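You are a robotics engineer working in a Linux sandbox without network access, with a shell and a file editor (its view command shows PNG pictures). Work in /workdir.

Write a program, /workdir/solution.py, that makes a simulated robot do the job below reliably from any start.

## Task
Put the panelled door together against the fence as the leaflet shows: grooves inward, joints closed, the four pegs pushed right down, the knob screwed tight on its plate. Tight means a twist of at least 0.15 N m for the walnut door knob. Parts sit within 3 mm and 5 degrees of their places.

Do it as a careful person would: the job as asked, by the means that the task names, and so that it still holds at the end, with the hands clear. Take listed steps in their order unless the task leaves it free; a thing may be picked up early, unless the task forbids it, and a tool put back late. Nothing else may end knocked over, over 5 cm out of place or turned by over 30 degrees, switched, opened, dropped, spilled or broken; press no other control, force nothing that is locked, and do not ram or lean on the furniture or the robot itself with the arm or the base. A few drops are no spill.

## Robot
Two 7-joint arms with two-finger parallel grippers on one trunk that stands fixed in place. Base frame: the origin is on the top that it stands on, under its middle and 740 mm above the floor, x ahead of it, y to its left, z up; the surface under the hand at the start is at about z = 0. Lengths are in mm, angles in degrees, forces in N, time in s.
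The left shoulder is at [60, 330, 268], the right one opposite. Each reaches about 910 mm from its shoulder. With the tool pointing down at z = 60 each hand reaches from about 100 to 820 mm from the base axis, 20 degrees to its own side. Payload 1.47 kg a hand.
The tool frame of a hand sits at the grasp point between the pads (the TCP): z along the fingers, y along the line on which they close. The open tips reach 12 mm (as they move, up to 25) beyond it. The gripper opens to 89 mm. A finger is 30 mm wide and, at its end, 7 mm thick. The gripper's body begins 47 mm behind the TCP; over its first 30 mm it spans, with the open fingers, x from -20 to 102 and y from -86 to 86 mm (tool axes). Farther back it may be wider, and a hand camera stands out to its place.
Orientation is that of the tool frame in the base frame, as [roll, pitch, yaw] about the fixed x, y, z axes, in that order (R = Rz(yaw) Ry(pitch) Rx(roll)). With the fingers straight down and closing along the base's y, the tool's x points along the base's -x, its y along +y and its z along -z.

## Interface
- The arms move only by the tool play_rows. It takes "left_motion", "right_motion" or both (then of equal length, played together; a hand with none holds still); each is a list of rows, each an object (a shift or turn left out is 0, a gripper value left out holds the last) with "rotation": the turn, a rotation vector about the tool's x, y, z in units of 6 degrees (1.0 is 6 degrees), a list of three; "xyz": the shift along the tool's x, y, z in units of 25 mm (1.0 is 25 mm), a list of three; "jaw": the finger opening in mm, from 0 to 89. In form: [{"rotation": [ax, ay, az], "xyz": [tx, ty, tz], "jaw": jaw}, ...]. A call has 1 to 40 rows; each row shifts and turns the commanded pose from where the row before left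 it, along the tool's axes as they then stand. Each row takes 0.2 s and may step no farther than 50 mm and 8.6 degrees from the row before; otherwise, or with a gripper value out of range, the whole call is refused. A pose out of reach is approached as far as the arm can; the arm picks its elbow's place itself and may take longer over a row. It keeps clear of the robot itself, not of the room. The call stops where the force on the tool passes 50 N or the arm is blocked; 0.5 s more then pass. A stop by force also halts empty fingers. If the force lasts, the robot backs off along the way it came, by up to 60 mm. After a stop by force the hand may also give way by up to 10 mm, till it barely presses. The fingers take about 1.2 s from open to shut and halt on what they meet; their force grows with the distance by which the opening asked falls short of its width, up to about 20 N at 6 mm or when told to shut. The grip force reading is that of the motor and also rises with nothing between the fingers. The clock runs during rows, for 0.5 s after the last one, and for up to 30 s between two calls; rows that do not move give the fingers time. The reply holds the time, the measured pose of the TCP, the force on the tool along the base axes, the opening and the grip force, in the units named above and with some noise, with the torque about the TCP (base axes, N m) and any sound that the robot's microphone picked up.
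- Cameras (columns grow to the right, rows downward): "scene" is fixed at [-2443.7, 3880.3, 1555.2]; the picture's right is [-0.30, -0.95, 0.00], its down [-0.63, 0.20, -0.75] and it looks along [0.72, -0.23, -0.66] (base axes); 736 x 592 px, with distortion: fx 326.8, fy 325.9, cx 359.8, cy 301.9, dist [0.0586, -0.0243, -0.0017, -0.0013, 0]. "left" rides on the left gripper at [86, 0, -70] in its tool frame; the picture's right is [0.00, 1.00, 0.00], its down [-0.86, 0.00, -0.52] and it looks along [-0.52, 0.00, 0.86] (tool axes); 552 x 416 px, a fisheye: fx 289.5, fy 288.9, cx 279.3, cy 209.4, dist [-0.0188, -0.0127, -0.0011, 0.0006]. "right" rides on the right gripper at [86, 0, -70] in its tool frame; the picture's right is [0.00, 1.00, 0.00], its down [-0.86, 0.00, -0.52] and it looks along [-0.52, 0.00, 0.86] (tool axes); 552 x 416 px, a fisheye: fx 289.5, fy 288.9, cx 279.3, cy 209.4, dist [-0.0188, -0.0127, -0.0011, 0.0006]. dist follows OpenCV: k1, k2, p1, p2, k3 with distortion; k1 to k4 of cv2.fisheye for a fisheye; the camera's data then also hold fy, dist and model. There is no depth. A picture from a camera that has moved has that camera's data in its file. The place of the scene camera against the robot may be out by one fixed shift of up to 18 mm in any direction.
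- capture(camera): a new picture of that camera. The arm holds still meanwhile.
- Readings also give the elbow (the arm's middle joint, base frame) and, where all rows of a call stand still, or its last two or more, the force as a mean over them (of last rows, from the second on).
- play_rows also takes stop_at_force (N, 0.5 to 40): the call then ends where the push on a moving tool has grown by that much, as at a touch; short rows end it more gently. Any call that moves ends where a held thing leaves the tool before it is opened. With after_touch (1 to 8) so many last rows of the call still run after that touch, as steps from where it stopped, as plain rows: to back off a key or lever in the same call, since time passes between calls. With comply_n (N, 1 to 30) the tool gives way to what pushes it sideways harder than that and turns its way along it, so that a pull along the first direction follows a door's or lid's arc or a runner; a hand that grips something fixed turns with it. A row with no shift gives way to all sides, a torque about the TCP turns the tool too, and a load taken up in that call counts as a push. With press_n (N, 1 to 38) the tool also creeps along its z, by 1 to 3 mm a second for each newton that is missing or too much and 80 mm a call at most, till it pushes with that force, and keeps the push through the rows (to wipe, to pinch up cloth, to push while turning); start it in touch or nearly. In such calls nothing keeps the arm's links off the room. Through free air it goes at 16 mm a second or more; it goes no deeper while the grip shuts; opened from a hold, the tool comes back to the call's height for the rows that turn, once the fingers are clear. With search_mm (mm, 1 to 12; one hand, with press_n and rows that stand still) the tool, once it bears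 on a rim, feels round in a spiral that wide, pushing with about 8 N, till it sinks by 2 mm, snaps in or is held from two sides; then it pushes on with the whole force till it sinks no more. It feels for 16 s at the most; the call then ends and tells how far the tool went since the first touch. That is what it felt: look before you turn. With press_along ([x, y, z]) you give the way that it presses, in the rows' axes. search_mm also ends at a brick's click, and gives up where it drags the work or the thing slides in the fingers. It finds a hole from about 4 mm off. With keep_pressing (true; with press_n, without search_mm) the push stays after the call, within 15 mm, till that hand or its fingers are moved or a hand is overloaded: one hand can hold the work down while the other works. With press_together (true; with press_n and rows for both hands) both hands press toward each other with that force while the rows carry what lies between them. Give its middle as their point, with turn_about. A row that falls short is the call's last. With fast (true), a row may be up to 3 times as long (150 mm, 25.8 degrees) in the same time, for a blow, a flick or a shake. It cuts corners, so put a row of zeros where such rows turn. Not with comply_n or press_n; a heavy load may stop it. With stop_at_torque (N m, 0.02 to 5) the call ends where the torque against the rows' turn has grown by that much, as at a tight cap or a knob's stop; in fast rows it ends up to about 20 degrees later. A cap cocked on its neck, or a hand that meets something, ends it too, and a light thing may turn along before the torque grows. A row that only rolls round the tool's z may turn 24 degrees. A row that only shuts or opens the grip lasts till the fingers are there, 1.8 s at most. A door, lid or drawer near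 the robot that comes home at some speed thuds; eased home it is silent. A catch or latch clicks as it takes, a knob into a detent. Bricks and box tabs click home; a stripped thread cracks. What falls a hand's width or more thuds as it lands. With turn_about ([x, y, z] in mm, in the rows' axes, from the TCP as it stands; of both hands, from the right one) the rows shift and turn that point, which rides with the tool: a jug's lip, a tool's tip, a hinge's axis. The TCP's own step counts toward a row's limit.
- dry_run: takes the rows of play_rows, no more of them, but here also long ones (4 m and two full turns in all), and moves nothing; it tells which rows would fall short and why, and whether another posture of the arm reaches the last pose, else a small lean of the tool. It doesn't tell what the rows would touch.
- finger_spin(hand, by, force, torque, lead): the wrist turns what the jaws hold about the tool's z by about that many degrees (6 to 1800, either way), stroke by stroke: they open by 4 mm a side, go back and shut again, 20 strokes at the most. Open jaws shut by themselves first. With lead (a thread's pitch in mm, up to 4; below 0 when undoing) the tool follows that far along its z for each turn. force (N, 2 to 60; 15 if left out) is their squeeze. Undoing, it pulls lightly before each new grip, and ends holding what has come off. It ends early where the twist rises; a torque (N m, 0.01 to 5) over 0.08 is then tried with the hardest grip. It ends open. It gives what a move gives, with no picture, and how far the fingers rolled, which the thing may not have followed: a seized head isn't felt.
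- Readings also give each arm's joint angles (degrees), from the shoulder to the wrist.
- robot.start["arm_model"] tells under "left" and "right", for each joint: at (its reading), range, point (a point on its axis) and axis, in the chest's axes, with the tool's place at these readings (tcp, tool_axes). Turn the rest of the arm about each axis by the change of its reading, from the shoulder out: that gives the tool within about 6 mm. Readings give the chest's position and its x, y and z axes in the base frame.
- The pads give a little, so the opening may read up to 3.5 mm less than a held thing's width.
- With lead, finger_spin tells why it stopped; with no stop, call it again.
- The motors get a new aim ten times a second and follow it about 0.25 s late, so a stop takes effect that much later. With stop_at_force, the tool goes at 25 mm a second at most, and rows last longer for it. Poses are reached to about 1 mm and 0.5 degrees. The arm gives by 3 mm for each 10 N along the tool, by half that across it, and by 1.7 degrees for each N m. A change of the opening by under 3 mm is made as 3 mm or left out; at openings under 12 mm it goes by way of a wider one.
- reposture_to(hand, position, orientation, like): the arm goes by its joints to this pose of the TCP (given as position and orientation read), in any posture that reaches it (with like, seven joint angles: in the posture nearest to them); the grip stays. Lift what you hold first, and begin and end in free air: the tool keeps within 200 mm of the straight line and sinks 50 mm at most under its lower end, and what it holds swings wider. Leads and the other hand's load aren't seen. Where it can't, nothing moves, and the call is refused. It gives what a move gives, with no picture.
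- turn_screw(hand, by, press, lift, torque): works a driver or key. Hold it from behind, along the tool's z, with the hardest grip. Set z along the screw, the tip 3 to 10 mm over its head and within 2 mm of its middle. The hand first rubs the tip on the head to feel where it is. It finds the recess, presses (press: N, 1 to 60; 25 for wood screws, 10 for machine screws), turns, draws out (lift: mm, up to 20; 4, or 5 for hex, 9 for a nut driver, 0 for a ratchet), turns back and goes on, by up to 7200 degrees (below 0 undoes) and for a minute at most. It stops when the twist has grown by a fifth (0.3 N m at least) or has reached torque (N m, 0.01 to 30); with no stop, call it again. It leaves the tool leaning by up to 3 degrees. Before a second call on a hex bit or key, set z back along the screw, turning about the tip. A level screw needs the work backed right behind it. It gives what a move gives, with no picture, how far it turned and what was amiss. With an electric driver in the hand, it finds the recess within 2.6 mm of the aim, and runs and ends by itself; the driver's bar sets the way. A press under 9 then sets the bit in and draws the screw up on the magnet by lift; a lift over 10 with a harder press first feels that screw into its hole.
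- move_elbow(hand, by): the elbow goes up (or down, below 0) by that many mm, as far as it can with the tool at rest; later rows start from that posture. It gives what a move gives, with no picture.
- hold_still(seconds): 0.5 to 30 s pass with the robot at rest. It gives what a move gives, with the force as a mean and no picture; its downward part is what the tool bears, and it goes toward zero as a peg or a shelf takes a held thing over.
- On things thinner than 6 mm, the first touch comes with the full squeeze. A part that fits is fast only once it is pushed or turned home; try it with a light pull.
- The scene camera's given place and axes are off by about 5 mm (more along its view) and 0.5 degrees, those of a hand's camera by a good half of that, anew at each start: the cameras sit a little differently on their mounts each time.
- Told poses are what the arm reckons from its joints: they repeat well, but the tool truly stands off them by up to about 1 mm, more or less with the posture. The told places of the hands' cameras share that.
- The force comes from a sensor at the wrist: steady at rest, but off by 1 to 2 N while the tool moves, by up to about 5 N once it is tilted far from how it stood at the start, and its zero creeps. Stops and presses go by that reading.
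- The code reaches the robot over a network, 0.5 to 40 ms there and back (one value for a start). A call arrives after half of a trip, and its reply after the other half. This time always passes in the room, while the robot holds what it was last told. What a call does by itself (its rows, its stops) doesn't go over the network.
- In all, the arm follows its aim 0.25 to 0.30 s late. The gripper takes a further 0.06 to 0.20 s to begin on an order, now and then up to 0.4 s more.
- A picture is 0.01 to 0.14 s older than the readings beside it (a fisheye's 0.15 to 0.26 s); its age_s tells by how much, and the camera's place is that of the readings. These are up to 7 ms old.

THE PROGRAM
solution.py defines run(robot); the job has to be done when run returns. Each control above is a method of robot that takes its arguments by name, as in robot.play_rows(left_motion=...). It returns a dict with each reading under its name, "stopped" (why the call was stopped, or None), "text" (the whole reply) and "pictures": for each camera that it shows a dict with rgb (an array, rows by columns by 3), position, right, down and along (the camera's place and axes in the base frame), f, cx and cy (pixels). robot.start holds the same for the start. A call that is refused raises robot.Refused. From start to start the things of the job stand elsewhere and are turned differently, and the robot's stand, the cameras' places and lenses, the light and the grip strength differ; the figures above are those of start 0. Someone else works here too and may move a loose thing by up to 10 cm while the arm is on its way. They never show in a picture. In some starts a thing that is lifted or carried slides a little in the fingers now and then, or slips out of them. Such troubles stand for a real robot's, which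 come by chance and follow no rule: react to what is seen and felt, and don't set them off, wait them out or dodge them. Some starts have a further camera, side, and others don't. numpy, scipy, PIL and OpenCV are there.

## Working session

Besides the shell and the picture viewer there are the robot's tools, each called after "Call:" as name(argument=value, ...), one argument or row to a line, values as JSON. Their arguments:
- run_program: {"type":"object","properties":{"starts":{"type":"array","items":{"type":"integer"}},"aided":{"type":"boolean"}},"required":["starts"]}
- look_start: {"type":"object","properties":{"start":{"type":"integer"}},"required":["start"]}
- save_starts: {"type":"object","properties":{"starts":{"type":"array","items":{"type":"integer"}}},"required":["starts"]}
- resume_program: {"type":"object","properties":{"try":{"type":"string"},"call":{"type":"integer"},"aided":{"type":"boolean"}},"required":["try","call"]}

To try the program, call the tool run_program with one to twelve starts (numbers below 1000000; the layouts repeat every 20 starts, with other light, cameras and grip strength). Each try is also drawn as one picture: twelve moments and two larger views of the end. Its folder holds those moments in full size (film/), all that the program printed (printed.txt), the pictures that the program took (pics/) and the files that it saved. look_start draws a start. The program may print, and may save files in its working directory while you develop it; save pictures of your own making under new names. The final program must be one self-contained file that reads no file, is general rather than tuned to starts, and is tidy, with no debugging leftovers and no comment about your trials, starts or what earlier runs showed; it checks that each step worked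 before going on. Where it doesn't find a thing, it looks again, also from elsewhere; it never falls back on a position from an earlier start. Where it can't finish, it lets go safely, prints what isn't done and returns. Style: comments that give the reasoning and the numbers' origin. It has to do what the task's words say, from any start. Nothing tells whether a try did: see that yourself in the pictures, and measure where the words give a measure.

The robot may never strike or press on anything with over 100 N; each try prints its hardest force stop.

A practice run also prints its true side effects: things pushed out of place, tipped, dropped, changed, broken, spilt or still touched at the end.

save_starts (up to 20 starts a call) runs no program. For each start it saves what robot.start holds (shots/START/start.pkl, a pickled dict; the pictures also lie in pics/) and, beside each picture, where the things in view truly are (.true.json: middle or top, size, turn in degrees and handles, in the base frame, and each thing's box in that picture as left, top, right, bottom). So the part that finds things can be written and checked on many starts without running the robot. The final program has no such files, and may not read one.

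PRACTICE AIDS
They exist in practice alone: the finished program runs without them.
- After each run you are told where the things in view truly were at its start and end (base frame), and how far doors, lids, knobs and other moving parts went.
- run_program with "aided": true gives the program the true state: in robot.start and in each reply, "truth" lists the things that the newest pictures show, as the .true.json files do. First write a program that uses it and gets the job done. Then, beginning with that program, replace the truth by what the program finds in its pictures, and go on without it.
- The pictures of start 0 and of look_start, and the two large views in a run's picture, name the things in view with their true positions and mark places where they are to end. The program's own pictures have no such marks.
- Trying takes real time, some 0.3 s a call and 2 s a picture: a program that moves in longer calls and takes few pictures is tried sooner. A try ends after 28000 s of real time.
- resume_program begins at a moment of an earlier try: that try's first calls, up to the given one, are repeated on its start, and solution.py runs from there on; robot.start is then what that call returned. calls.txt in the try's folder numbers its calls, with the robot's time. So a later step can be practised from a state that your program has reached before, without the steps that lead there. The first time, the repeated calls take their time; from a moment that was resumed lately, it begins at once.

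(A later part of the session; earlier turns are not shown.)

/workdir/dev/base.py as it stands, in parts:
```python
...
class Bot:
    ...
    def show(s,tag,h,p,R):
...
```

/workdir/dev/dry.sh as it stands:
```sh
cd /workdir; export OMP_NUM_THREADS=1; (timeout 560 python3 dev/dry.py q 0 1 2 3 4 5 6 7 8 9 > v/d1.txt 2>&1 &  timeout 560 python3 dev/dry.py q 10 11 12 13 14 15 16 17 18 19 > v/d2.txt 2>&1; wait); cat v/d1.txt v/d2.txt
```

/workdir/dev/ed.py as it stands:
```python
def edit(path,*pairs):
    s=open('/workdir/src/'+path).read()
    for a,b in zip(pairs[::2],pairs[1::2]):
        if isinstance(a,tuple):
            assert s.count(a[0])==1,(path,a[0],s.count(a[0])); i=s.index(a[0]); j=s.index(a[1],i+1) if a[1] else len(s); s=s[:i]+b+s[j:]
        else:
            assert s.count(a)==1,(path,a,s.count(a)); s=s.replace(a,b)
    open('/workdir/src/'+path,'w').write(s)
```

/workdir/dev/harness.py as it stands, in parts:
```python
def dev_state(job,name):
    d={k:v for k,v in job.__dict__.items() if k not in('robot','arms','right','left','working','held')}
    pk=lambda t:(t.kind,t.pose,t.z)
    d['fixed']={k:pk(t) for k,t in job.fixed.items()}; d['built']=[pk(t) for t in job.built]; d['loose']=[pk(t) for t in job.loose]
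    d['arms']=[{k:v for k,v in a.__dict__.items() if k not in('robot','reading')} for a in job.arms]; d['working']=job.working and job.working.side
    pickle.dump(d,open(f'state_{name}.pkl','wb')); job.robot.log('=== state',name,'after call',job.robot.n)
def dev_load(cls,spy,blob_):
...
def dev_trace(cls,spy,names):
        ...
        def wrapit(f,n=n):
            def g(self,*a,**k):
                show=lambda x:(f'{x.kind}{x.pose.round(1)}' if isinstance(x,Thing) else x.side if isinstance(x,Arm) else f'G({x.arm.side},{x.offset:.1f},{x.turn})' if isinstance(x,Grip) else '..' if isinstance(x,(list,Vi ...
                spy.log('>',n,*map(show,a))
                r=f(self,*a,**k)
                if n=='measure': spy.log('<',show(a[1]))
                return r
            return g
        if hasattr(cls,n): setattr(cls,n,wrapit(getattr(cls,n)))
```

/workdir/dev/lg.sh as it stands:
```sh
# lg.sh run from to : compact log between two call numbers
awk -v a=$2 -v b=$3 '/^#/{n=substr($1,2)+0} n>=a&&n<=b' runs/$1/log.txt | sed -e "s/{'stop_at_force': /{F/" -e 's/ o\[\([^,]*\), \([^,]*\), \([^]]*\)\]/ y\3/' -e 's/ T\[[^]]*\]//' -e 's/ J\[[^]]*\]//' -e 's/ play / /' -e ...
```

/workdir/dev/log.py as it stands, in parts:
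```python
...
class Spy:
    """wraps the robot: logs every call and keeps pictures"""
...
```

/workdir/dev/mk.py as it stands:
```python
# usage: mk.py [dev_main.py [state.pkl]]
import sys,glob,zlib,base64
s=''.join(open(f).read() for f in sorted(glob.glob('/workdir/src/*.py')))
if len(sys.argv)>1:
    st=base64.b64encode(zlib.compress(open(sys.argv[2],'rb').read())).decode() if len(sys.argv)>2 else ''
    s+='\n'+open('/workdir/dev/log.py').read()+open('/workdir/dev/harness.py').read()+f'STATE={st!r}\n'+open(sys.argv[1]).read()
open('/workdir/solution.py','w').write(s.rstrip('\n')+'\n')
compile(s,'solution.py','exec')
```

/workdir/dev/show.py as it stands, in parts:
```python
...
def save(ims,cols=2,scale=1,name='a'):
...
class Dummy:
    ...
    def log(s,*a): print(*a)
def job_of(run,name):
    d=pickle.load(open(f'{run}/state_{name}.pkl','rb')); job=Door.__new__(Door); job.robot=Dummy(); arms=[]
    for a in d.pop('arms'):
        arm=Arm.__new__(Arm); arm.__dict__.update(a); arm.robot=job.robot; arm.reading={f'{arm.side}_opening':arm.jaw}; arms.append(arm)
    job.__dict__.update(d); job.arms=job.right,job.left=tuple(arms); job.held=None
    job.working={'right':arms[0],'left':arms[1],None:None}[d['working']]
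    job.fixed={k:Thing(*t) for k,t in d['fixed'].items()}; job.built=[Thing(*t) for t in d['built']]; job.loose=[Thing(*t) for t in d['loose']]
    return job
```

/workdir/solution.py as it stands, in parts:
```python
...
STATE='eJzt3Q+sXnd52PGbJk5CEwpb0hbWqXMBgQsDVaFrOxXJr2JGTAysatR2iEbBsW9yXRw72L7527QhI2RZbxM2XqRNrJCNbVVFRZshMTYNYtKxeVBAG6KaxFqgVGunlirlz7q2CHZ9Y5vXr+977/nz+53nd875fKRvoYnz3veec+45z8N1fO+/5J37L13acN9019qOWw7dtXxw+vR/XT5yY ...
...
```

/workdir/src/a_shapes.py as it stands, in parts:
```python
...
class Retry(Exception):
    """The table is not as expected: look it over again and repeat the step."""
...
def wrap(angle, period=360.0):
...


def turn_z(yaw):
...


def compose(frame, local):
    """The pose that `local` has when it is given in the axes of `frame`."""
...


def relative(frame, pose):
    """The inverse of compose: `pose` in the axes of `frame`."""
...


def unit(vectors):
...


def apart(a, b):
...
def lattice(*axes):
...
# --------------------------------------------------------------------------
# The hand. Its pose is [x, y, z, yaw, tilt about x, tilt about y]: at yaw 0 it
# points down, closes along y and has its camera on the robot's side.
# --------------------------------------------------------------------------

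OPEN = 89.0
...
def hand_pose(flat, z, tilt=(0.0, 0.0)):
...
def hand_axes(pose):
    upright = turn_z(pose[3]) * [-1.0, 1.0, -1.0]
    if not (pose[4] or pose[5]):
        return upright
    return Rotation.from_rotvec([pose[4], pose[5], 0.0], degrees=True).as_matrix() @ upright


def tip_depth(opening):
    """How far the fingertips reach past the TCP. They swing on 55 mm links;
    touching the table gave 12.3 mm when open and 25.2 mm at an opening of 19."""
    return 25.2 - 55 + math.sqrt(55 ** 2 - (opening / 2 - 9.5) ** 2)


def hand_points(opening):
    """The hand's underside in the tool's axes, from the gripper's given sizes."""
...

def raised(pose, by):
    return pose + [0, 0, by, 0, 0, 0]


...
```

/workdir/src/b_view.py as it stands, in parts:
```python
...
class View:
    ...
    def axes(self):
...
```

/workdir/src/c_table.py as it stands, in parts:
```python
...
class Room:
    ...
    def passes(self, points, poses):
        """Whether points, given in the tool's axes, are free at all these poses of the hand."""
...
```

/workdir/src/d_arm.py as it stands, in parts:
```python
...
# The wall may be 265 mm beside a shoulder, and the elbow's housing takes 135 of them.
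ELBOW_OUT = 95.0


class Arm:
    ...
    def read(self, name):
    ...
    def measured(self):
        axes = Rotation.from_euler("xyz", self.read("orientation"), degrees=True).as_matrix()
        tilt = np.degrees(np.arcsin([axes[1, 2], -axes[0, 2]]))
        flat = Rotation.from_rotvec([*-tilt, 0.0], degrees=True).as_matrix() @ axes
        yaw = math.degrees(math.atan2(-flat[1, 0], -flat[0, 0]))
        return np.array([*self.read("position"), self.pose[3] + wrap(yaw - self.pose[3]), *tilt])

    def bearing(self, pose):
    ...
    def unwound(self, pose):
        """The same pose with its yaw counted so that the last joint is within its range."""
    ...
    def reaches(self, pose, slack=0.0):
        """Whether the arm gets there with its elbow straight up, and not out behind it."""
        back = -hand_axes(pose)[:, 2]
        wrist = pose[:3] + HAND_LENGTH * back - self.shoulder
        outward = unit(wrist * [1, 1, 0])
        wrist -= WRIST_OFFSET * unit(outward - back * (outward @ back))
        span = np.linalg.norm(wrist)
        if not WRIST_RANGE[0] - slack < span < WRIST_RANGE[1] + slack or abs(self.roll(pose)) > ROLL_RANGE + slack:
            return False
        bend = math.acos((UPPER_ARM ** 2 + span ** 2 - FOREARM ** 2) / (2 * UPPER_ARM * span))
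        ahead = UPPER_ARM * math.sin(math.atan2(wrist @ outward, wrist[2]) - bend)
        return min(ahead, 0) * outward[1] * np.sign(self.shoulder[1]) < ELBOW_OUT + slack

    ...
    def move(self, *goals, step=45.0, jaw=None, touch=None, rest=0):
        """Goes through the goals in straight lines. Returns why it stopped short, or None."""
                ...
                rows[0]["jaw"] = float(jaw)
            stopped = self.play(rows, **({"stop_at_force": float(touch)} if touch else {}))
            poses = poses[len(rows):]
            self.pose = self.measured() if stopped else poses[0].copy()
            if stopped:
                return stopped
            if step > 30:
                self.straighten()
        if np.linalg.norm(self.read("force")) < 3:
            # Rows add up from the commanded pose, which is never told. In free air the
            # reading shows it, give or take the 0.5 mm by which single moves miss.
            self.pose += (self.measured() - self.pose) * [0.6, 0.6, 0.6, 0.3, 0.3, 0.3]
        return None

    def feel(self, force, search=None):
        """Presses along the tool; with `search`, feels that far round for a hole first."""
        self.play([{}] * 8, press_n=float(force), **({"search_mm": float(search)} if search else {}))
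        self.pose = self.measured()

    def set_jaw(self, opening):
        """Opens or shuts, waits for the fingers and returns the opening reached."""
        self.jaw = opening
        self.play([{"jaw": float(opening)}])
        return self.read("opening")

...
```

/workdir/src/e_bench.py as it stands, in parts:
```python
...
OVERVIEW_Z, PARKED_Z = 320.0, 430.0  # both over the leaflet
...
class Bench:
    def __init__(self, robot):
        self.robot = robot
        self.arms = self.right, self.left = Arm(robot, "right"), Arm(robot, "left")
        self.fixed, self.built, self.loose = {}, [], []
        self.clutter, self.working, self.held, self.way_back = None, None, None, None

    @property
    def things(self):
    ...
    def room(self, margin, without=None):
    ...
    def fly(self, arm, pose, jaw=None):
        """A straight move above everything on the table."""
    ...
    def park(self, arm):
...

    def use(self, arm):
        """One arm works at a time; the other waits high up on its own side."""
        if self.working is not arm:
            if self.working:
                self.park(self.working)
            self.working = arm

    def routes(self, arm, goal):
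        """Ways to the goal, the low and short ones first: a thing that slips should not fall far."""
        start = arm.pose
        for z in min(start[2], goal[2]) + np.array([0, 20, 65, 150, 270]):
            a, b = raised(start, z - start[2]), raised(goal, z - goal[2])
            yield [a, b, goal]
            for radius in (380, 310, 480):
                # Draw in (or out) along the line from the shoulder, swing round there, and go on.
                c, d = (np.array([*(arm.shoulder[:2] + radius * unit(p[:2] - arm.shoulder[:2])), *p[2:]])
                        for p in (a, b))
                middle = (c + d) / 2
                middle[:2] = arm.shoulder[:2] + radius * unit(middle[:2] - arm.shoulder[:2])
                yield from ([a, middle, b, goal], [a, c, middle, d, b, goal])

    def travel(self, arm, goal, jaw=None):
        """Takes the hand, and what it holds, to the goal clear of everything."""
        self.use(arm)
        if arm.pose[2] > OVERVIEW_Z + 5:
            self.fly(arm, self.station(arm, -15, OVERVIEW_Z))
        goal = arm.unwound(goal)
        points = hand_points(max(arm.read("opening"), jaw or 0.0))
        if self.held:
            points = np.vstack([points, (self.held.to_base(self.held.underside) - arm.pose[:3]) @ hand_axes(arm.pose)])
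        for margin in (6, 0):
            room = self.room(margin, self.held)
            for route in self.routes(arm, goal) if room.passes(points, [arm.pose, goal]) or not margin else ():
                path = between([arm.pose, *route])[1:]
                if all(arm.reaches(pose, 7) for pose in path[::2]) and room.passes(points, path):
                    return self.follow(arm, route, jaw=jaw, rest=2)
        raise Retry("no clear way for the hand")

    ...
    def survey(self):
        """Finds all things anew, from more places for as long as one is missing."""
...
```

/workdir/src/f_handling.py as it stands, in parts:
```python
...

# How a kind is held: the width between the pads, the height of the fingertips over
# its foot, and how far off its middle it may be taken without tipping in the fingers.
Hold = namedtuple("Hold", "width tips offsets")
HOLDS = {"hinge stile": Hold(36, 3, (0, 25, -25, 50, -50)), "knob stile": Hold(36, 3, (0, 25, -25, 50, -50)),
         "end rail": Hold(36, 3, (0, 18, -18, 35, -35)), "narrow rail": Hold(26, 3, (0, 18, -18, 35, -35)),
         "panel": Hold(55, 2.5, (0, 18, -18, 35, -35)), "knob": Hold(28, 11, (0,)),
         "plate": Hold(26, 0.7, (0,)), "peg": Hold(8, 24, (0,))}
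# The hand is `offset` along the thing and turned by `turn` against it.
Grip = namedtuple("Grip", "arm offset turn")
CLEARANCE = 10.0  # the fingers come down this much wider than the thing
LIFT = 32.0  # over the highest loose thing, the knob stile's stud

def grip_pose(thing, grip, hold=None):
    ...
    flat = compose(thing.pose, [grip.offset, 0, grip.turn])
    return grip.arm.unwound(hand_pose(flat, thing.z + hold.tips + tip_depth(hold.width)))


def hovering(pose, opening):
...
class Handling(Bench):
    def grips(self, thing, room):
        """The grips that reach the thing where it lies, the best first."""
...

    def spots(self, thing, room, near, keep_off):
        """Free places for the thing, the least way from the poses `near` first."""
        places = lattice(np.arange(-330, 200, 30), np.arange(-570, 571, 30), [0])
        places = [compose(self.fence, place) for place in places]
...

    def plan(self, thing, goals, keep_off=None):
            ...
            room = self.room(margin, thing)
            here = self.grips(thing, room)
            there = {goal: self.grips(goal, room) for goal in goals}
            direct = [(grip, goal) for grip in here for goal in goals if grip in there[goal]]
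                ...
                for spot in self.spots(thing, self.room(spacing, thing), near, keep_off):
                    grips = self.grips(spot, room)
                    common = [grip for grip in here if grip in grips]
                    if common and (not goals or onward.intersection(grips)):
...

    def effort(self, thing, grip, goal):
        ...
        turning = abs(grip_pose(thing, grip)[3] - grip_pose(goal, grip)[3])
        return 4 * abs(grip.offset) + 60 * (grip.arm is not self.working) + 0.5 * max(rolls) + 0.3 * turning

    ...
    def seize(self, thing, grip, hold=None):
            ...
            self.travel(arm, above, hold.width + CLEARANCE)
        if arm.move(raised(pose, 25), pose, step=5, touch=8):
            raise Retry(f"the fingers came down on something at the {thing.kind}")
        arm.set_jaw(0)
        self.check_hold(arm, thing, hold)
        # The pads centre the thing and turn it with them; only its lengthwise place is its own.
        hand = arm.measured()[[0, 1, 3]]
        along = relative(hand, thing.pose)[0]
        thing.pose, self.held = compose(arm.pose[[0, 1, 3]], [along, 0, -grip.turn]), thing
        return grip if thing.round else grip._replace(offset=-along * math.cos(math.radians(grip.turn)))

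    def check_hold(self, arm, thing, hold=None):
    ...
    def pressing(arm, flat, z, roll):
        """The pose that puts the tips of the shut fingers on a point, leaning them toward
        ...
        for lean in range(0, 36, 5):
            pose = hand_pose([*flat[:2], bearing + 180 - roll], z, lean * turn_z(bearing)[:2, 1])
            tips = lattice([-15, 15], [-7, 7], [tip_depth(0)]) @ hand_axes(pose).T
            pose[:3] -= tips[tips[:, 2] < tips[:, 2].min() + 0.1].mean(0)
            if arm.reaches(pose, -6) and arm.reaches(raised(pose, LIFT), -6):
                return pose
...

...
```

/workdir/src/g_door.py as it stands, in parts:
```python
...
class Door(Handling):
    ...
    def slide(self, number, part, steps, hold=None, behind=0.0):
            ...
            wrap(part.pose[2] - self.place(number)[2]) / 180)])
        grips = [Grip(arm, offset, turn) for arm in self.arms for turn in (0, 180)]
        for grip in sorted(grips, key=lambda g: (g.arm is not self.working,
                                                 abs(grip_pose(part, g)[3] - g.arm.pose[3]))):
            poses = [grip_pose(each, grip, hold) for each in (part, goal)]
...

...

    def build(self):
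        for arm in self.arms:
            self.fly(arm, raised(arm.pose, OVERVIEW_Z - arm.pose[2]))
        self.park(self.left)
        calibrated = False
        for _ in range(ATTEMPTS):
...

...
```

```bash
cd /workdir; python3 - <<'E'
exec(open('dev/ed.py').read())
edit('a_shapes.py',
'''# The hand. Its pose is [x, y, z, yaw, tilt about x, tilt about y]: at yaw 0 it
# points down, closes along y and has its camera on the robot's side.
''','''# The hand. Its pose is [x, y, z, yaw, tilt about x, tilt about y]: at yaw 0 it
# points down, closes along y and has its camera on the robot's side. The tilts'
# axes turn with the yaw.
''',
('    upright = turn_z(pose[3])','def tip_depth'),'''    if not (pose[4] or pose[5]):
        return turn_z(pose[3]) * [-1.0, 1.0, -1.0]
    return turn_z(pose[3]) @ Rotation.from_rotvec([pose[4], pose[5], 0.0], degrees=True).as_matrix() * [-1.0, 1.0, -1.0]


''',
'''def raised(''','''def tips_at(flat, z, opening, tilt=(0.0, 0.0)):
    """The pose that has the middle of the fingertips over a point, and their lowest corner at height z."""
    pose = hand_pose(flat, z, tilt)
    corners = lattice([-15, 15], [-opening / 2 - 7, opening / 2 + 7], [tip_depth(opening)]) @ hand_axes(pose).T
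    pose[:3] -= [*corners.mean(0)[:2], corners[:, 2].min()]
    return pose


def raised(''')
edit('d_arm.py',
'''        return np.array([*self.read("position"), self.pose[3] + wrap(yaw - self.pose[3]), *tilt])
''','''        return np.array([*self.read("position"), self.pose[3] + wrap(yaw - self.pose[3]), *tilt @ turn_z(yaw)[:2, :2]])
''',
'''        tilt = np.degrees(np.arcsin([axes[1, 2], -axes[0, 2]]))
''','''        tilt = unit(np.array([axes[1, 2], -axes[0, 2]])) * math.degrees(math.atan2(math.hypot(*axes[:2, 2]), -axes[2, 2]))
''',
'''        back = -hand_axes(pose)[:, 2]
''','''        if apart(pose, self.shoulder * [1, -1, 1]) < OTHER_SHOULDER - 5 * slack:
            return False
        back = -hand_axes(pose)[:, 2]
''',
'''ELBOW_OUT = 95.0
''','''ELBOW_OUT = 95.0
OTHER_SHOULDER = 165.0  # nearer than this, the wrist comes up against the other arm
''',
'''        if np.linalg.norm(self.read("force")) < 3:
''','''        if np.linalg.norm(self.read("force")) < 3:
            if np.linalg.norm((self.measured() - self.pose)[:3]) > 6:
                self.pose = self.measured()
                return "the arm falls short"
''',
('    def feel(','    def set_jaw'),'')
edit('e_bench.py',
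('        start = arm.pose\n        for z in min','    def travel('),'''        start, shoulder = arm.pose, arm.shoulder[:2]
        levels = [(raised(start, z - start[2]), raised(goal, z - goal[2]))
                  for z in min(start[2], goal[2]) + np.array([0, 20, 65, 150, 270])]
        for a, b in levels:
            yield [a, b, goal]
            for radius in (380, 310, 480):
                # Draw in (or out) along the line from the shoulder, swing round there, and go on.
                c, d = (np.array([*(shoulder + radius * unit(p[:2] - shoulder)), *p[2:]]) for p in (a, b))
                middle = (c + d) / 2
                middle[:2] = shoulder + radius * unit(middle[:2] - shoulder)
                yield from ([a, middle, b, goal], [a, c, middle, d, b, goal])
        # Round the leaflet, by any point at which the hand can turn.
        points = sorted(lattice(np.arange(200, 601, 80), np.arange(-560, 561, 80)),
                        key=lambda point: apart(point, start) + apart(point, goal))
        for (a, b), point in itertools.product(levels[:3], points[:50]):
            yield [a, np.array([*point, *a[2:]]), np.array([*point, *b[2:]]), b, goal]

''',
'hand_points(max(arm.read("opening"), jaw or 0.0))','hand_points(arm.read("opening") if jaw is None else jaw)')
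edit('f_handling.py',
('# How a kind is held','CLEARANCE ='),'''# How a kind is held: the width between the pads, the height of the fingertips over
# its foot, and how far off its middle it may be taken without tipping in the fingers.
Hold = namedtuple("Hold", "width tips offsets")
HOLDS = {"hinge stile": Hold(36, 3, (0, 25, -25, 50, -50)), "knob stile": Hold(36, 3, (0, 25, -25, 50, -50)),
         "end rail": Hold(36, 3, (0, 18, -18, 35, -35)), "narrow rail": Hold(26, 3, (0, 18, -18, 35, -35)),
         "panel": Hold(55, 2.5, (0, 18, -18, 35, -35)), "knob": Hold(28, 10, (0,)),
         "plate": Hold(26, 0.7, (0,)), "peg": Hold(8, 24, (0,))}
# The hand is `offset` along the thing, turned by `turn` against it, and leans by `lean`
# about the line on which it closes.
Grip = namedtuple("Grip", "arm offset turn lean", defaults=[0])
''',
'''    return grip.arm.unwound(hand_pose(flat, thing.z + hold.tips + tip_depth(hold.width)))
''','''    return grip.arm.unwound(tips_at(flat, thing.z + hold.tips, hold.width, (0, grip.lean)))
''',
('    def grips(self','    def spots('),'''    def grips(self, thing, room, leans=(0,)):
        """The grips that reach the thing where it lies, and have not failed there before."""
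        hold = HOLDS[thing.kind]
        points, found = hand_points(hold.width + CLEARANCE), []
        turns = range(0, 360, 30 if thing.round else 180)
        for grip in itertools.starmap(Grip, itertools.product(self.arms, hold.offsets, turns, leans)):
            pose = grip_pose(thing, grip)
            if (grip.arm.reaches(pose) and grip.arm.reaches(hovering(pose, hold.width)) and room.passes(points, [pose])
                    and not any(arm is grip.arm and np.abs(pose - failed).max() < 8 for arm, failed in self.failed)):
                found.append(grip)
        return found

''',
'np.arange(-330, 200, 30)','np.arange(-330, 61, 30)',
'''            here = self.grips(thing, room)
''','''            # The knob is too tall for its foot to be dragged; near a shoulder a leaning hand takes it.
            leans = (0, 12, -12, 24, -24) if thing.kind == "knob" else (0,)
            here = self.grips(thing, room, leans)
''',
'grips = self.grips(spot, room)\n','grips = self.grips(spot, room, leans)\n',
'return 4 * abs(grip.offset) + 60','return 4 * abs(grip.offset) + 4 * abs(grip.lean) + 60',
'''        if arm.move(raised(pose, 25), pose, step=5, touch=8):
            raise Retry(f"the fingers came down on something at the {thing.kind}")
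        arm.set_jaw(0)
        self.check_hold(arm, thing, hold)
        # The pads centre the thing and turn it with them; only its lengthwise place is its own.
        hand = arm.measured()[[0, 1, 3]]
        along = relative(hand, thing.pose)[0]
        thing.pose, self.held = compose(arm.pose[[0, 1, 3]], [along, 0, -grip.turn]), thing
        return grip if thing.round else grip._replace(offset=-along * math.cos(math.radians(grip.turn)))
''','''        self.failed.append((arm, pose))
        if arm.move(raised(pose, 25), pose, step=5, touch=8):
            raise Retry(f"the fingers came down on something at the {thing.kind}")
        arm.set_jaw(0)
        self.check_hold(arm, thing, hold)
        self.failed.pop()
        # The pads centre the thing and turn it with them; only its lengthwise place is its own.
        along = relative(arm.measured()[[0, 1, 3]], thing.pose)[0]
        missed = along - relative(pose[[0, 1, 3]], thing.pose)[0]
        thing.pose, self.held = compose(arm.pose[[0, 1, 3]], [along, 0, -grip.turn]), thing
        return grip if thing.round else grip._replace(offset=grip.offset - missed * math.cos(math.radians(grip.turn)))
''',
('            pose = hand_pose([*flat[:2], bearing + 180 - roll]','            if arm.reaches(pose, -6)'),'''            pose = hand_pose([*flat[:2], bearing + 180 - roll], z, lean * turn_z(roll - 180)[:2, 1])
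            tips = lattice([-15, 15], [-7, 7], [tip_depth(0)]) @ hand_axes(pose).T
            pose[:3] -= tips[tips[:, 2] < tips[:, 2].min() + 0.1].mean(0)
''')
edit('e_bench.py','''        self.clutter, self.working, self.held, self.way_back = None, None, None, None
''','''        self.clutter, self.working, self.held, self.way_back = None, None, None, None
        self.failed = []  # (arm, pose) of grips that went wrong
''')
edit('g_door.py',
'''        grips = [Grip(arm, offset, turn) for arm in self.arms for turn in (0, 180)]
        for grip in sorted(grips, key=lambda g: (g.arm is not self.working,
''','''        grips = [Grip(arm, offset, turn, lean) for arm in self.arms for turn in (0, 180) for lean in (0, 6, -6, 12, -12)]
        for grip in sorted(grips, key=lambda g: (abs(g.lean), g.arm is not self.working,
''')
E
python3 - <<'E'
exec(open('/workdir/dev/offline.py').read())
a=Arm.__new__(Arm); a.side='r'; a.pose=np.zeros(6); a.shoulder=np.array([60,-330,268.])
for p in ([300,0,50,170,10,-25],[300,0,50,-40,0,30],[300,0,50,20,0,0]):
    p=np.array(p,float); a.reading={'r_position':p[:3],'r_orientation':Rotation.from_matrix(hand_axes(p)).as_euler('xyz',degrees=True)}; print(a.measured())
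for roll in (0,90,-90):
    p=Handling.pressing(a,[200,-330],18,roll); print(p,hand_axes(p)[:,2])
E
sed -i "s/job.__dict__.update(d); job.arms/job.failed=[]; job.way_back=None; job.__dict__.update(d); job.arms/" dev/harness.py dev/show.py; sed -i "s/'left','working','held')}/'left','working','held','failed','way_back')}/" dev/harness.py; bash dev/dry.sh
```

```text
[300.   0.  50. 170.  10. -25.]
[300.   0.  50. -40.   0.  30.]
[300.   0.  50.  20.  -0.  -0.]
[ 196.71 -330.     46.43  180.      0.    -25.  ] [-0.42 -0.   -0.91]
[ 203.96 -330.     43.05   90.     25.      0.  ] [-0.42  0.   -0.91]
[ 203.96 -330.     43.05  270.    -25.     -0.  ] [-0.42  0.   -0.91]
0 [440.  40.] ok len=650 drag=1 take=18 10s
1 [ 490. -110.] ok len=639 take=17 9s
2 [ 490. -110.] ok len=631 take=18 9s
3 [ 490. -210.] ok len=624 take=17 9s
4 [ 490. -210.] ok len=626 take=18 9s
5 [ 490. -160.] ok len=596 take=17 8s
6 [ 490. -160.] ok len=640 take=18 9s
7 [ 490. -160.] ok len=638 take=18 8s
8 [ 490. -110.] ok len=636 drag=1 take=15 8s
9 [ 440. -160.] ok len=624 drag=1 take=16 8s
10 [ 490. -110.] ok len=631 take=19 9s
11 [ 490. -110.] ok len=633 drag=1 take=17 9s
12 [ 490. -210.] ok len=601 drag=1 take=16 9s
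13 [ 490. -110.] ok len=624 drag=1 take=17 9s
14 [ 490. -210.] ok len=586 drag=1 take=18 9s
15 [440. -60.] ok len=663 drag=2 take=16 9s
16 [ 490. -210.] ok len=600 take=18 8s
17 [ 390. -210.] FAIL step 7: no hand can slide the end rail in step>fit>settle><genexpr>>advance>slide len=402 drag=1 take=11 7s
18 [440. -60.] ok len=638 take=17 9s
19 [ 490. -110.] ok len=593 take=16 8s
```

```bash
cd /workdir; python3 - <<'E'
exec(open('dev/ed.py').read())
edit('g_door.py','''        grips = [Grip(arm, offset, turn, lean) for arm in self.arms for turn in (0, 180) for lean in (0, 6, -6, 12, -12)]
''','''        # Near a shoulder the hand has to lean; past 24 degrees its camera would come down on the door.
        grips = [Grip(arm, offset, turn, lean) for arm in self.arms for turn in (0, 180) for lean in range(-24, 25, 6)]
''')
E
python3 dev/dry.py v 17 | cut -c1-130 | tail -32
cat > dev/m1.py <<'E'

def run(robot):
    import traceback
    spy=Spy(robot); t0=time.time()
    dev_trace(Door,spy,['fit','bring','take','lay','seize','drag','measure','slide','push','survey','find_groove','inspect','peg','plate','knob','square_up','thread','let_go','identify'])
    step=Door.step
    def logged(self):
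        step(self); dev_state(self,len(self.built))
    Door.step=logged
    clear=Door.clear_hand
    def cleared(self):
        e=sys.exc_info()[1]; spy.log('RETRY',e,'>'.join(x.name for x in traceback.extract_tb(e.__traceback__) if x.name not in('g','logged'))); print('  at call',spy.n,'step',len(self.built)); clear(self); dev_state(self,f'r{spy.n}')
    Door.clear_hand=cleared
    job=dev_load(Door,spy,STATE) if STATE else Door(spy)
    if STATE:
        first=[1]; survey=job.survey
        job.survey=lambda:(first.pop() and None) if first and not RESURVEY else survey()
        job.calibrate=lambda v:None; job.get_up=lambda:None
    globals()['Door']=lambda r:job
    try: real_run(spy)
    except Exception: print(traceback.format_exc()[-700:])
    spy.save(); print('real',round(time.time()-t0))
E
python3 - <<'E'
s=open('/workdir/dev/harness.py').read()
s=s.replace("                if n=='measure': spy.log('<',show(a[1]))\n","                if n=='measure': spy.log('<',show(a[1]))\n                if n=='inspect': spy.log('  off',a[0],r)\n                if n=='identify': spy.log('  missing',r,'built',len(self.built),*map(show,self.loose))\n")
s+="import sys\nreal_run=run\nRESURVEY=False\n"
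open('/workdir/dev/harness.py','w').write(s)
exec(open('/workdir/dev/ed.py').read())
edit('g_door.py','''    def build(self):
        for arm in self.arms:
            self.fly(arm, raised(arm.pose, OVERVIEW_Z - arm.pose[2]))
        self.park(self.left)
''','''    def build(self):
        self.get_up()
''')
edit('e_bench.py','''    def use(self, arm):''','''    def get_up(self):
        for arm in self.arms:
            self.fly(arm, raised(arm.pose, OVERVIEW_Z - arm.pose[2]))
        self.park(self.left)

    def use(self, arm):''')
E
python3 dev/mk.py dev/m1.py runs/012_start0/state_13.pkl; tail -2 runs/012_start0/calls.txt | cut -c1-150
```

```text
    lay narrow rail[218. -96. 169.] right,-18,180 narrow rail[ 360. -420.    0.]
    take panel[ 253. -333.   15.] left,35,0
    lay panel[ 253. -333.   15.] left,35,0 panel[450. 240. 135.]
    take hinge stile[234. -12.   4.] left,0,0
    lay hinge stile[234. -12.   4.] left,0,0 hinge stile[ 334. -210.   90.]
    take end rail[150.  60.   0.] right,0,0
    lay end rail[150.  60. 360.] right,0,0 end rail[266. -97. 180.]
    take panel[450. 240. 135.] right,18,0
    lay panel[450. 240. 135.] right,18,0 panel[ 286. -163.  180.]
    take narrow rail[ 360. -420.    0.] right,-18,180
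    lay narrow rail[ 360. -420.    0.] right,-18,180 narrow rail[ 286. -199.    0.]
    take panel[  97. -648.   32.] right,0,180
    lay panel[  97. -648.   32.] right,0,180 panel[ 286. -235.    0.]
    take narrow rail[ 372. -716.  153.] right,0,0
    lay narrow rail[ 372. -716.  153.] right,0,0 narrow rail[ 286. -271.  180.]
    drag_along right panel[ 212. -476. -164.] [ 210. -474.   43.   46.   10.    0.] [20.  0.  0.]
    take panel[ 232. -476. -164.] right,-18,0
    lay panel[ 232. -476.  196.] right,-18,0 panel[ 286. -307.  180.]
    take end rail[268. 268. -28.] right,35,180
    lay end rail[268. 268. -28.] right,35,180 end rail[ 266. -345.    0.]
    take knob stile[406.  75.   1.] left,-25,180
    lay knob stile[406.  75.   1.] left,-25,180 knob stile[ 190. -210.  -90.]
    take peg[358. 187. -90.] right,0,330
    take peg[402. 187. -90.] right,0,330
    take peg[358. 143. -90.] right,0,330
    take peg[402. 143. -90.] left,0,210
    take plate[ 325. -610.  -90.] right,0,240
    lay plate[ 325. -610.  270.] right,0,240 plate[150. -60.   0.]
    take plate[150. -60. 360.] left,0,120
    take knob[ 322. -485.   33.] right,0,180
    lay knob[ 322. -485.   33.] right,0,180 knob[150. -60.   0.]
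    take knob[150. -60.   0.] left,0,120
453 993.9 s play_rows
454 993.9 s capture
```

Call:
resume_program(
  try="runs/012_start0",
  call=419,
  aided=true,
)

```text
start 0: the program ran to its end; ended at 807 s after 18 calls; force stops 0; side effects: none; picture: runs/013_start0/film.png
truly, at the start (base frame, mm): hinge stile middle [349.0, 282.0, 9.0], turned -10.0 degrees; knob stile middle [137.0, 156.0, 14.0], turned -160.0 degrees; end rail middle [183.0, 472.0, 9.0], turned -140.0 degrees; narrow rail middle [490.0, -368.0, 9.0], turned 108.0 degrees; end rail middle [575.0, 480.0, 9.0], turned 53.0 degrees; narrow rail middle [376.0, 63.0, 9.0], turned 4.0 degrees; maple panel middle [184.0, -112.0, 9.0], turned 27.0 degrees; maple panel middle [192.0, -272.0, 9.0], turned -144.0 degrees; maple panel middle [341.0, -458.0, 9.0], turned -18.0 degrees; walnut peg middle [408.0, 437.0, 23.0], turned -90.0 degrees; walnut peg middle [452.0, 437.0, 23.0], turned -90.0 degrees; walnut peg middle [408.0, 393.0, 23.0], turned -90.0 degrees; walnut peg middle [452.0, 393.0, 23.0], turned -90.0 degrees; brass knob plate middle [375.0, -360.0, 12.0], turned -90.0 degrees; walnut door knob middle [288.0, -202.0, 14.0], turned -89.0 degrees; door leaflet middle [583.0, 0.0, 133.0], turned -90.0 degrees
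truly, at the end (base frame, mm): hinge stile middle [422.0, 39.0, 9.0], turned 90.0 degrees; knob stile middle [278.0, 40.0, 14.0], turned -90.0 degrees; end rail middle [350.0, -73.0, 9.0], turned 0.0 degrees; narrow rail middle [350.0, 5.0, 9.0], turned 0.0 degrees; end rail middle [350.0, 153.0, 9.0], turned 180.0 degrees; narrow rail middle [350.0, 76.0, 9.0], turned 0.0 degrees; maple panel middle [351.0, 112.0, 9.0], turned 0.0 degrees; maple panel middle [351.0, 40.0, 9.0], turned -180.0 degrees; maple panel middle [351.0, -31.0, 9.0], turned 0.0 degrees; walnut peg middle [282.0, -73.0, 19.0], turned -90.0 degrees; walnut peg middle [418.0, -73.0, 19.0], turned -151.0 degrees; walnut peg middle [283.0, 153.0, 19.0], turned -120.0 degrees; brass knob plate middle [276.0, 41.0, 20.0], turned -90.0 degrees; walnut door knob middle [288.0, -202.0, 14.0], turned -89.0 degrees; door leaflet middle [583.0, 0.0, 133.0], turned -90.0 degrees
Traceback (most recent call last):
  File "solution.py", line 1602, in run
    try: real_run(spy)
         ~~~~~~~~^^^^^
  File "solution.py", line 1514, in run
    door.build()
    ~~~~~~~~~~^^
  File "solution.py", line 1497, in build
    self.step()
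    ~~~~~~~~~^^
  File "solution.py", line 1590, in logged
    step(self); dev_state(self,len(self.built))
                ~~~~~~~~~^^^^^^^^^^^^^^^^^^^^^^
  File "solution.py", line 1553, in dev_state
    pickle.dump(d,open(f'state_{name}.pkl','wb')); job.robot.log('=== state',name,'after call',job.robot.n)
    ~~~~~~~~~~~^^^^^^^^^^^^^^^^^^^^^^^^^^^^^^^^^^
AttributeError: Can't get local object 'run.<locals>.<lambda>'

real 39
```

```bash
cd /workdir; sed -i "s/'held','failed','way_back')}/'held','failed','way_back','survey','calibrate','get_up')}/" dev/harness.py; python3 dev/mk.py dev/m1.py runs/012_start0/state_13.pkl
```

```text
(no output)
```

Call:
resume_program(
  try="runs/012_start0",
  call=419,
  aided=true,
)

```text
start 0: the program ran to its end; ended at 988 s after 43 calls; force stops 0; side effects: none; picture: runs/014_start0/film.png
truly, at the start (base frame, mm): hinge stile middle [349.0, 282.0, 9.0], turned -10.0 degrees; knob stile middle [137.0, 156.0, 14.0], turned -160.0 degrees; end rail middle [183.0, 472.0, 9.0], turned -140.0 degrees; narrow rail middle [490.0, -368.0, 9.0], turned 108.0 degrees; end rail middle [575.0, 480.0, 9.0], turned 53.0 degrees; narrow rail middle [376.0, 63.0, 9.0], turned 4.0 degrees; maple panel middle [184.0, -112.0, 9.0], turned 27.0 degrees; maple panel middle [192.0, -272.0, 9.0], turned -144.0 degrees; maple panel middle [341.0, -458.0, 9.0], turned -18.0 degrees; walnut peg middle [408.0, 437.0, 23.0], turned -90.0 degrees; walnut peg middle [452.0, 437.0, 23.0], turned -90.0 degrees; walnut peg middle [408.0, 393.0, 23.0], turned -90.0 degrees; walnut peg middle [452.0, 393.0, 23.0], turned -90.0 degrees; brass knob plate middle [375.0, -360.0, 12.0], turned -90.0 degrees; walnut door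 knob middle [288.0, -202.0, 14.0], turned -89.0 degrees; door leaflet middle [583.0, 0.0, 133.0], turned -90.0 degrees
truly, at the end (base frame, mm): hinge stile middle [422.0, 40.0, 9.0], turned 90.0 degrees; knob stile middle [278.0, 40.0, 14.0], turned -90.0 degrees; end rail middle [350.0, -73.0, 9.0], turned 0.0 degrees; narrow rail middle [350.0, 5.0, 9.0], turned 0.0 degrees; end rail middle [350.0, 153.0, 9.0], turned 180.0 degrees; narrow rail middle [350.0, 76.0, 9.0], turned 0.0 degrees; maple panel middle [350.0, 112.0, 9.0], turned 0.0 degrees; maple panel middle [350.0, 40.0, 9.0], turned 180.0 degrees; maple panel middle [350.0, -31.0, 9.0], turned 0.0 degrees; walnut peg middle [418.0, 152.0, 19.0], turned -133.0 degrees; walnut peg middle [282.0, -73.0, 19.0], turned -105.0 degrees; walnut peg middle [418.0, -74.0, 19.0], turned -165.0 degrees; walnut peg middle [282.0, 153.0, 19.0], turned -135.0 degrees; brass knob plate middle [276.0, 40.0, 20.0], turned -91.0 degrees; walnut door knob middle [275.0, 40.0, 36.0], turned 106.0 degrees; door leaflet middle [583.0, 0.0, 133.0], turned -90.0 degrees
The door is together.
real 323
```

```bash
cd /workdir; W=170 bash dev/lg.sh 014_start0 10 60 x
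```

```text
#10 r t796.3 p[326.4,-160.4,67.4] y29.9 F[1.4,0.5,-0.5] w26.0 g19.3 
#11 r t799.4 p[276.0,41.8,74.8] y29.9 F[1.4,0.3,-0.2] w26.0 g20.1 
#12 cap right -> pic 1
< knob stile[277.6 41.1 -89.9]
> thread right [274.77 41.4 43.68 209.97 0.03 -0. ] 10.7
#13 r t800.6 p[275.4,41.3,56.6] y29.9 F[1.6,0.3,-0.3] w26.0 g20.0 
#14 r {F4.0} t802.6 p[275.5,41.2,48.9] y29.9 F[1.3,0.6,-0.1] w26.0 g19.9 
#15 r {F15.0} t803.9 p[275.6,41.7,43.5] y29.8 F[1.9,-0.3,3.0] w26.0 g20.1 
#16 r t805.1 p[275.3,41.9,42.5] y29.8 F[2.4,0.2,1.3] w36.8 g0.1 
#17 r t806.4 p[274.6,41.1,74.3] y29.8 F[1.3,0.5,-0.3] w36.8 g0.1 
#18 cap right -> pic 2
< plate[275.3 41.8 360. ]
=== state 14 after call 18
> knob
> take knob[ 288.4 -202.1 -3.5] G(right,0.0,210)
#19 r t809.2 p[288.4,-201.9,75.8] y26.5 F[1.2,0.6,0.0] w36.8 g0.0 
#20 cap right -> pic 3
< knob[ 288.1 -202.5 -3.5]
> seize knob[ 288.1 -202.5 -3.5] G(right,0.0,210)
#21 r {F8.0} t811.8 p[288.5,-202.5,35.1] y26.5 F[1.4,0.2,0.0] w36.8 g0.0 
#22 r t813.0 p[288.5,-202.5,35.0] y26.5 F[1.3,0.3,0.2] w27.6 g19.7 
#23 r t813.9 p[288.3,-201.8,67.0] y26.5 F[1.1,0.5,-0.1] w27.6 g20.2 
#24 r t816.9 p[275.0,40.4,88.9] y60.0 F[1.3,0.3,-0.4] w27.6 g20.1 
#25 cap right -> pic 4
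< knob stile[278. 41.5 -90. ]
#26 r t818.3 p[275.4,41.5,67.6] y60.0 F[1.2,0.4,0.0] w27.6 g19.9 
#27 r {F4.0} t820.6 p[274.8,42.1,62.8] y60.0 F[1.0,-0.1,0.2] w27.6 g20.2 stopped in row 9 (right hand): the force on the tool changed by as much as was asked; the command
#28 fing r {'by': 1800,'lead': 1.0,'torque': 0.22} t884.2 p[274.8,41.5,59.5] y-89.6 F[1.4,0.3,0.0] w41.2 g0.1 {'fingers rolled': 1050.0,'strokes': 7}
#29 fing r {'by': 1800,'lead': 1.0,'torque': 0.22} t944.8 p[274.5,41.0,58.1] y-90.3 F[1.8,0.2,0.0] w41.2 g0.0 {'fingers rolled': 900.0,'strokes': 6}
#30 fing r {'by': 1800,'lead': 1.0,'torque': 0.22} t967.6 p[273.0,40.3,58.0] y91.8 F[1.6,0.3,0.2] w40.8 g0.0 the twist at the wrist rose to the torque asked for {'fingers
#31 r t968.4 p[273.0,40.3,58.0] y91.8 F[1.7,0.3,0.1] w40.8 g0.0 
#32 r t969.5 p[272.4,40.5,82.8] y91.8 F[1.8,0.4,0.0] w40.8 g0.1 
#33 cap right -> pic 5
< knob[273.4 40.3 390. ]
=== state 15 after call 33
> square_up
> inspect 8 knob stile[278. 41.5 -90. ]
#34 r t973.2 p[302.8,41.8,95.0] y0.2 F[1.5,0.2,0.0] w60.0 g0.0 
#35 cap right -> pic 6
< knob stile[276.1 40. -89.2]
 off 8 [-2.52 0.6 0.8 ]
> push [258.11 40.03 0.03] 4.521292904092348 30 70
#36 r t975.2 p[239.4,39.7,69.4] y-0.2 F[1.6,0.4,0.1] w70.0 g0.1 
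#37 r {F8.0} t977.8 p[239.5,39.6,22.1] y-0.2 F[1.9,0.4,-0.1] w70.0 g0.0 
#38 r {F30.0} t979.9 p[245.4,40.0,21.9] y0.0 F[-2.8,-0.4,1.7] w70.0 g0.3 
#39 r t981.7 p[238.6,40.0,68.9] y0.3 F[1.8,0.2,0.3] w70.0 g0.0 
> inspect 8 knob stile[278.6 40.3 -90. ]
#40 r t983.5 p[304.0,40.5,95.3] y0.0 F[1.5,0.4,0.0] w60.0 g0.0 
#41 cap right -> pic 7
< knob stile[277.9 40.3 -90. ]
 off 8 [-0.73 0.51 -0.04]
#42 r t985.8 p[388.2,-242.6,94.7] y14.9 F[1.5,0.6,0.2] w60.0 g0.0 
#43 r t988.0 p[388.4,-242.1,319.8] y14.9 F[1.5,0.1,0.2] w60.0 g0.1 
```

```bash
cd /workdir; python3 dev/mk.py dev/m1.py
```

```text
(no output)
```

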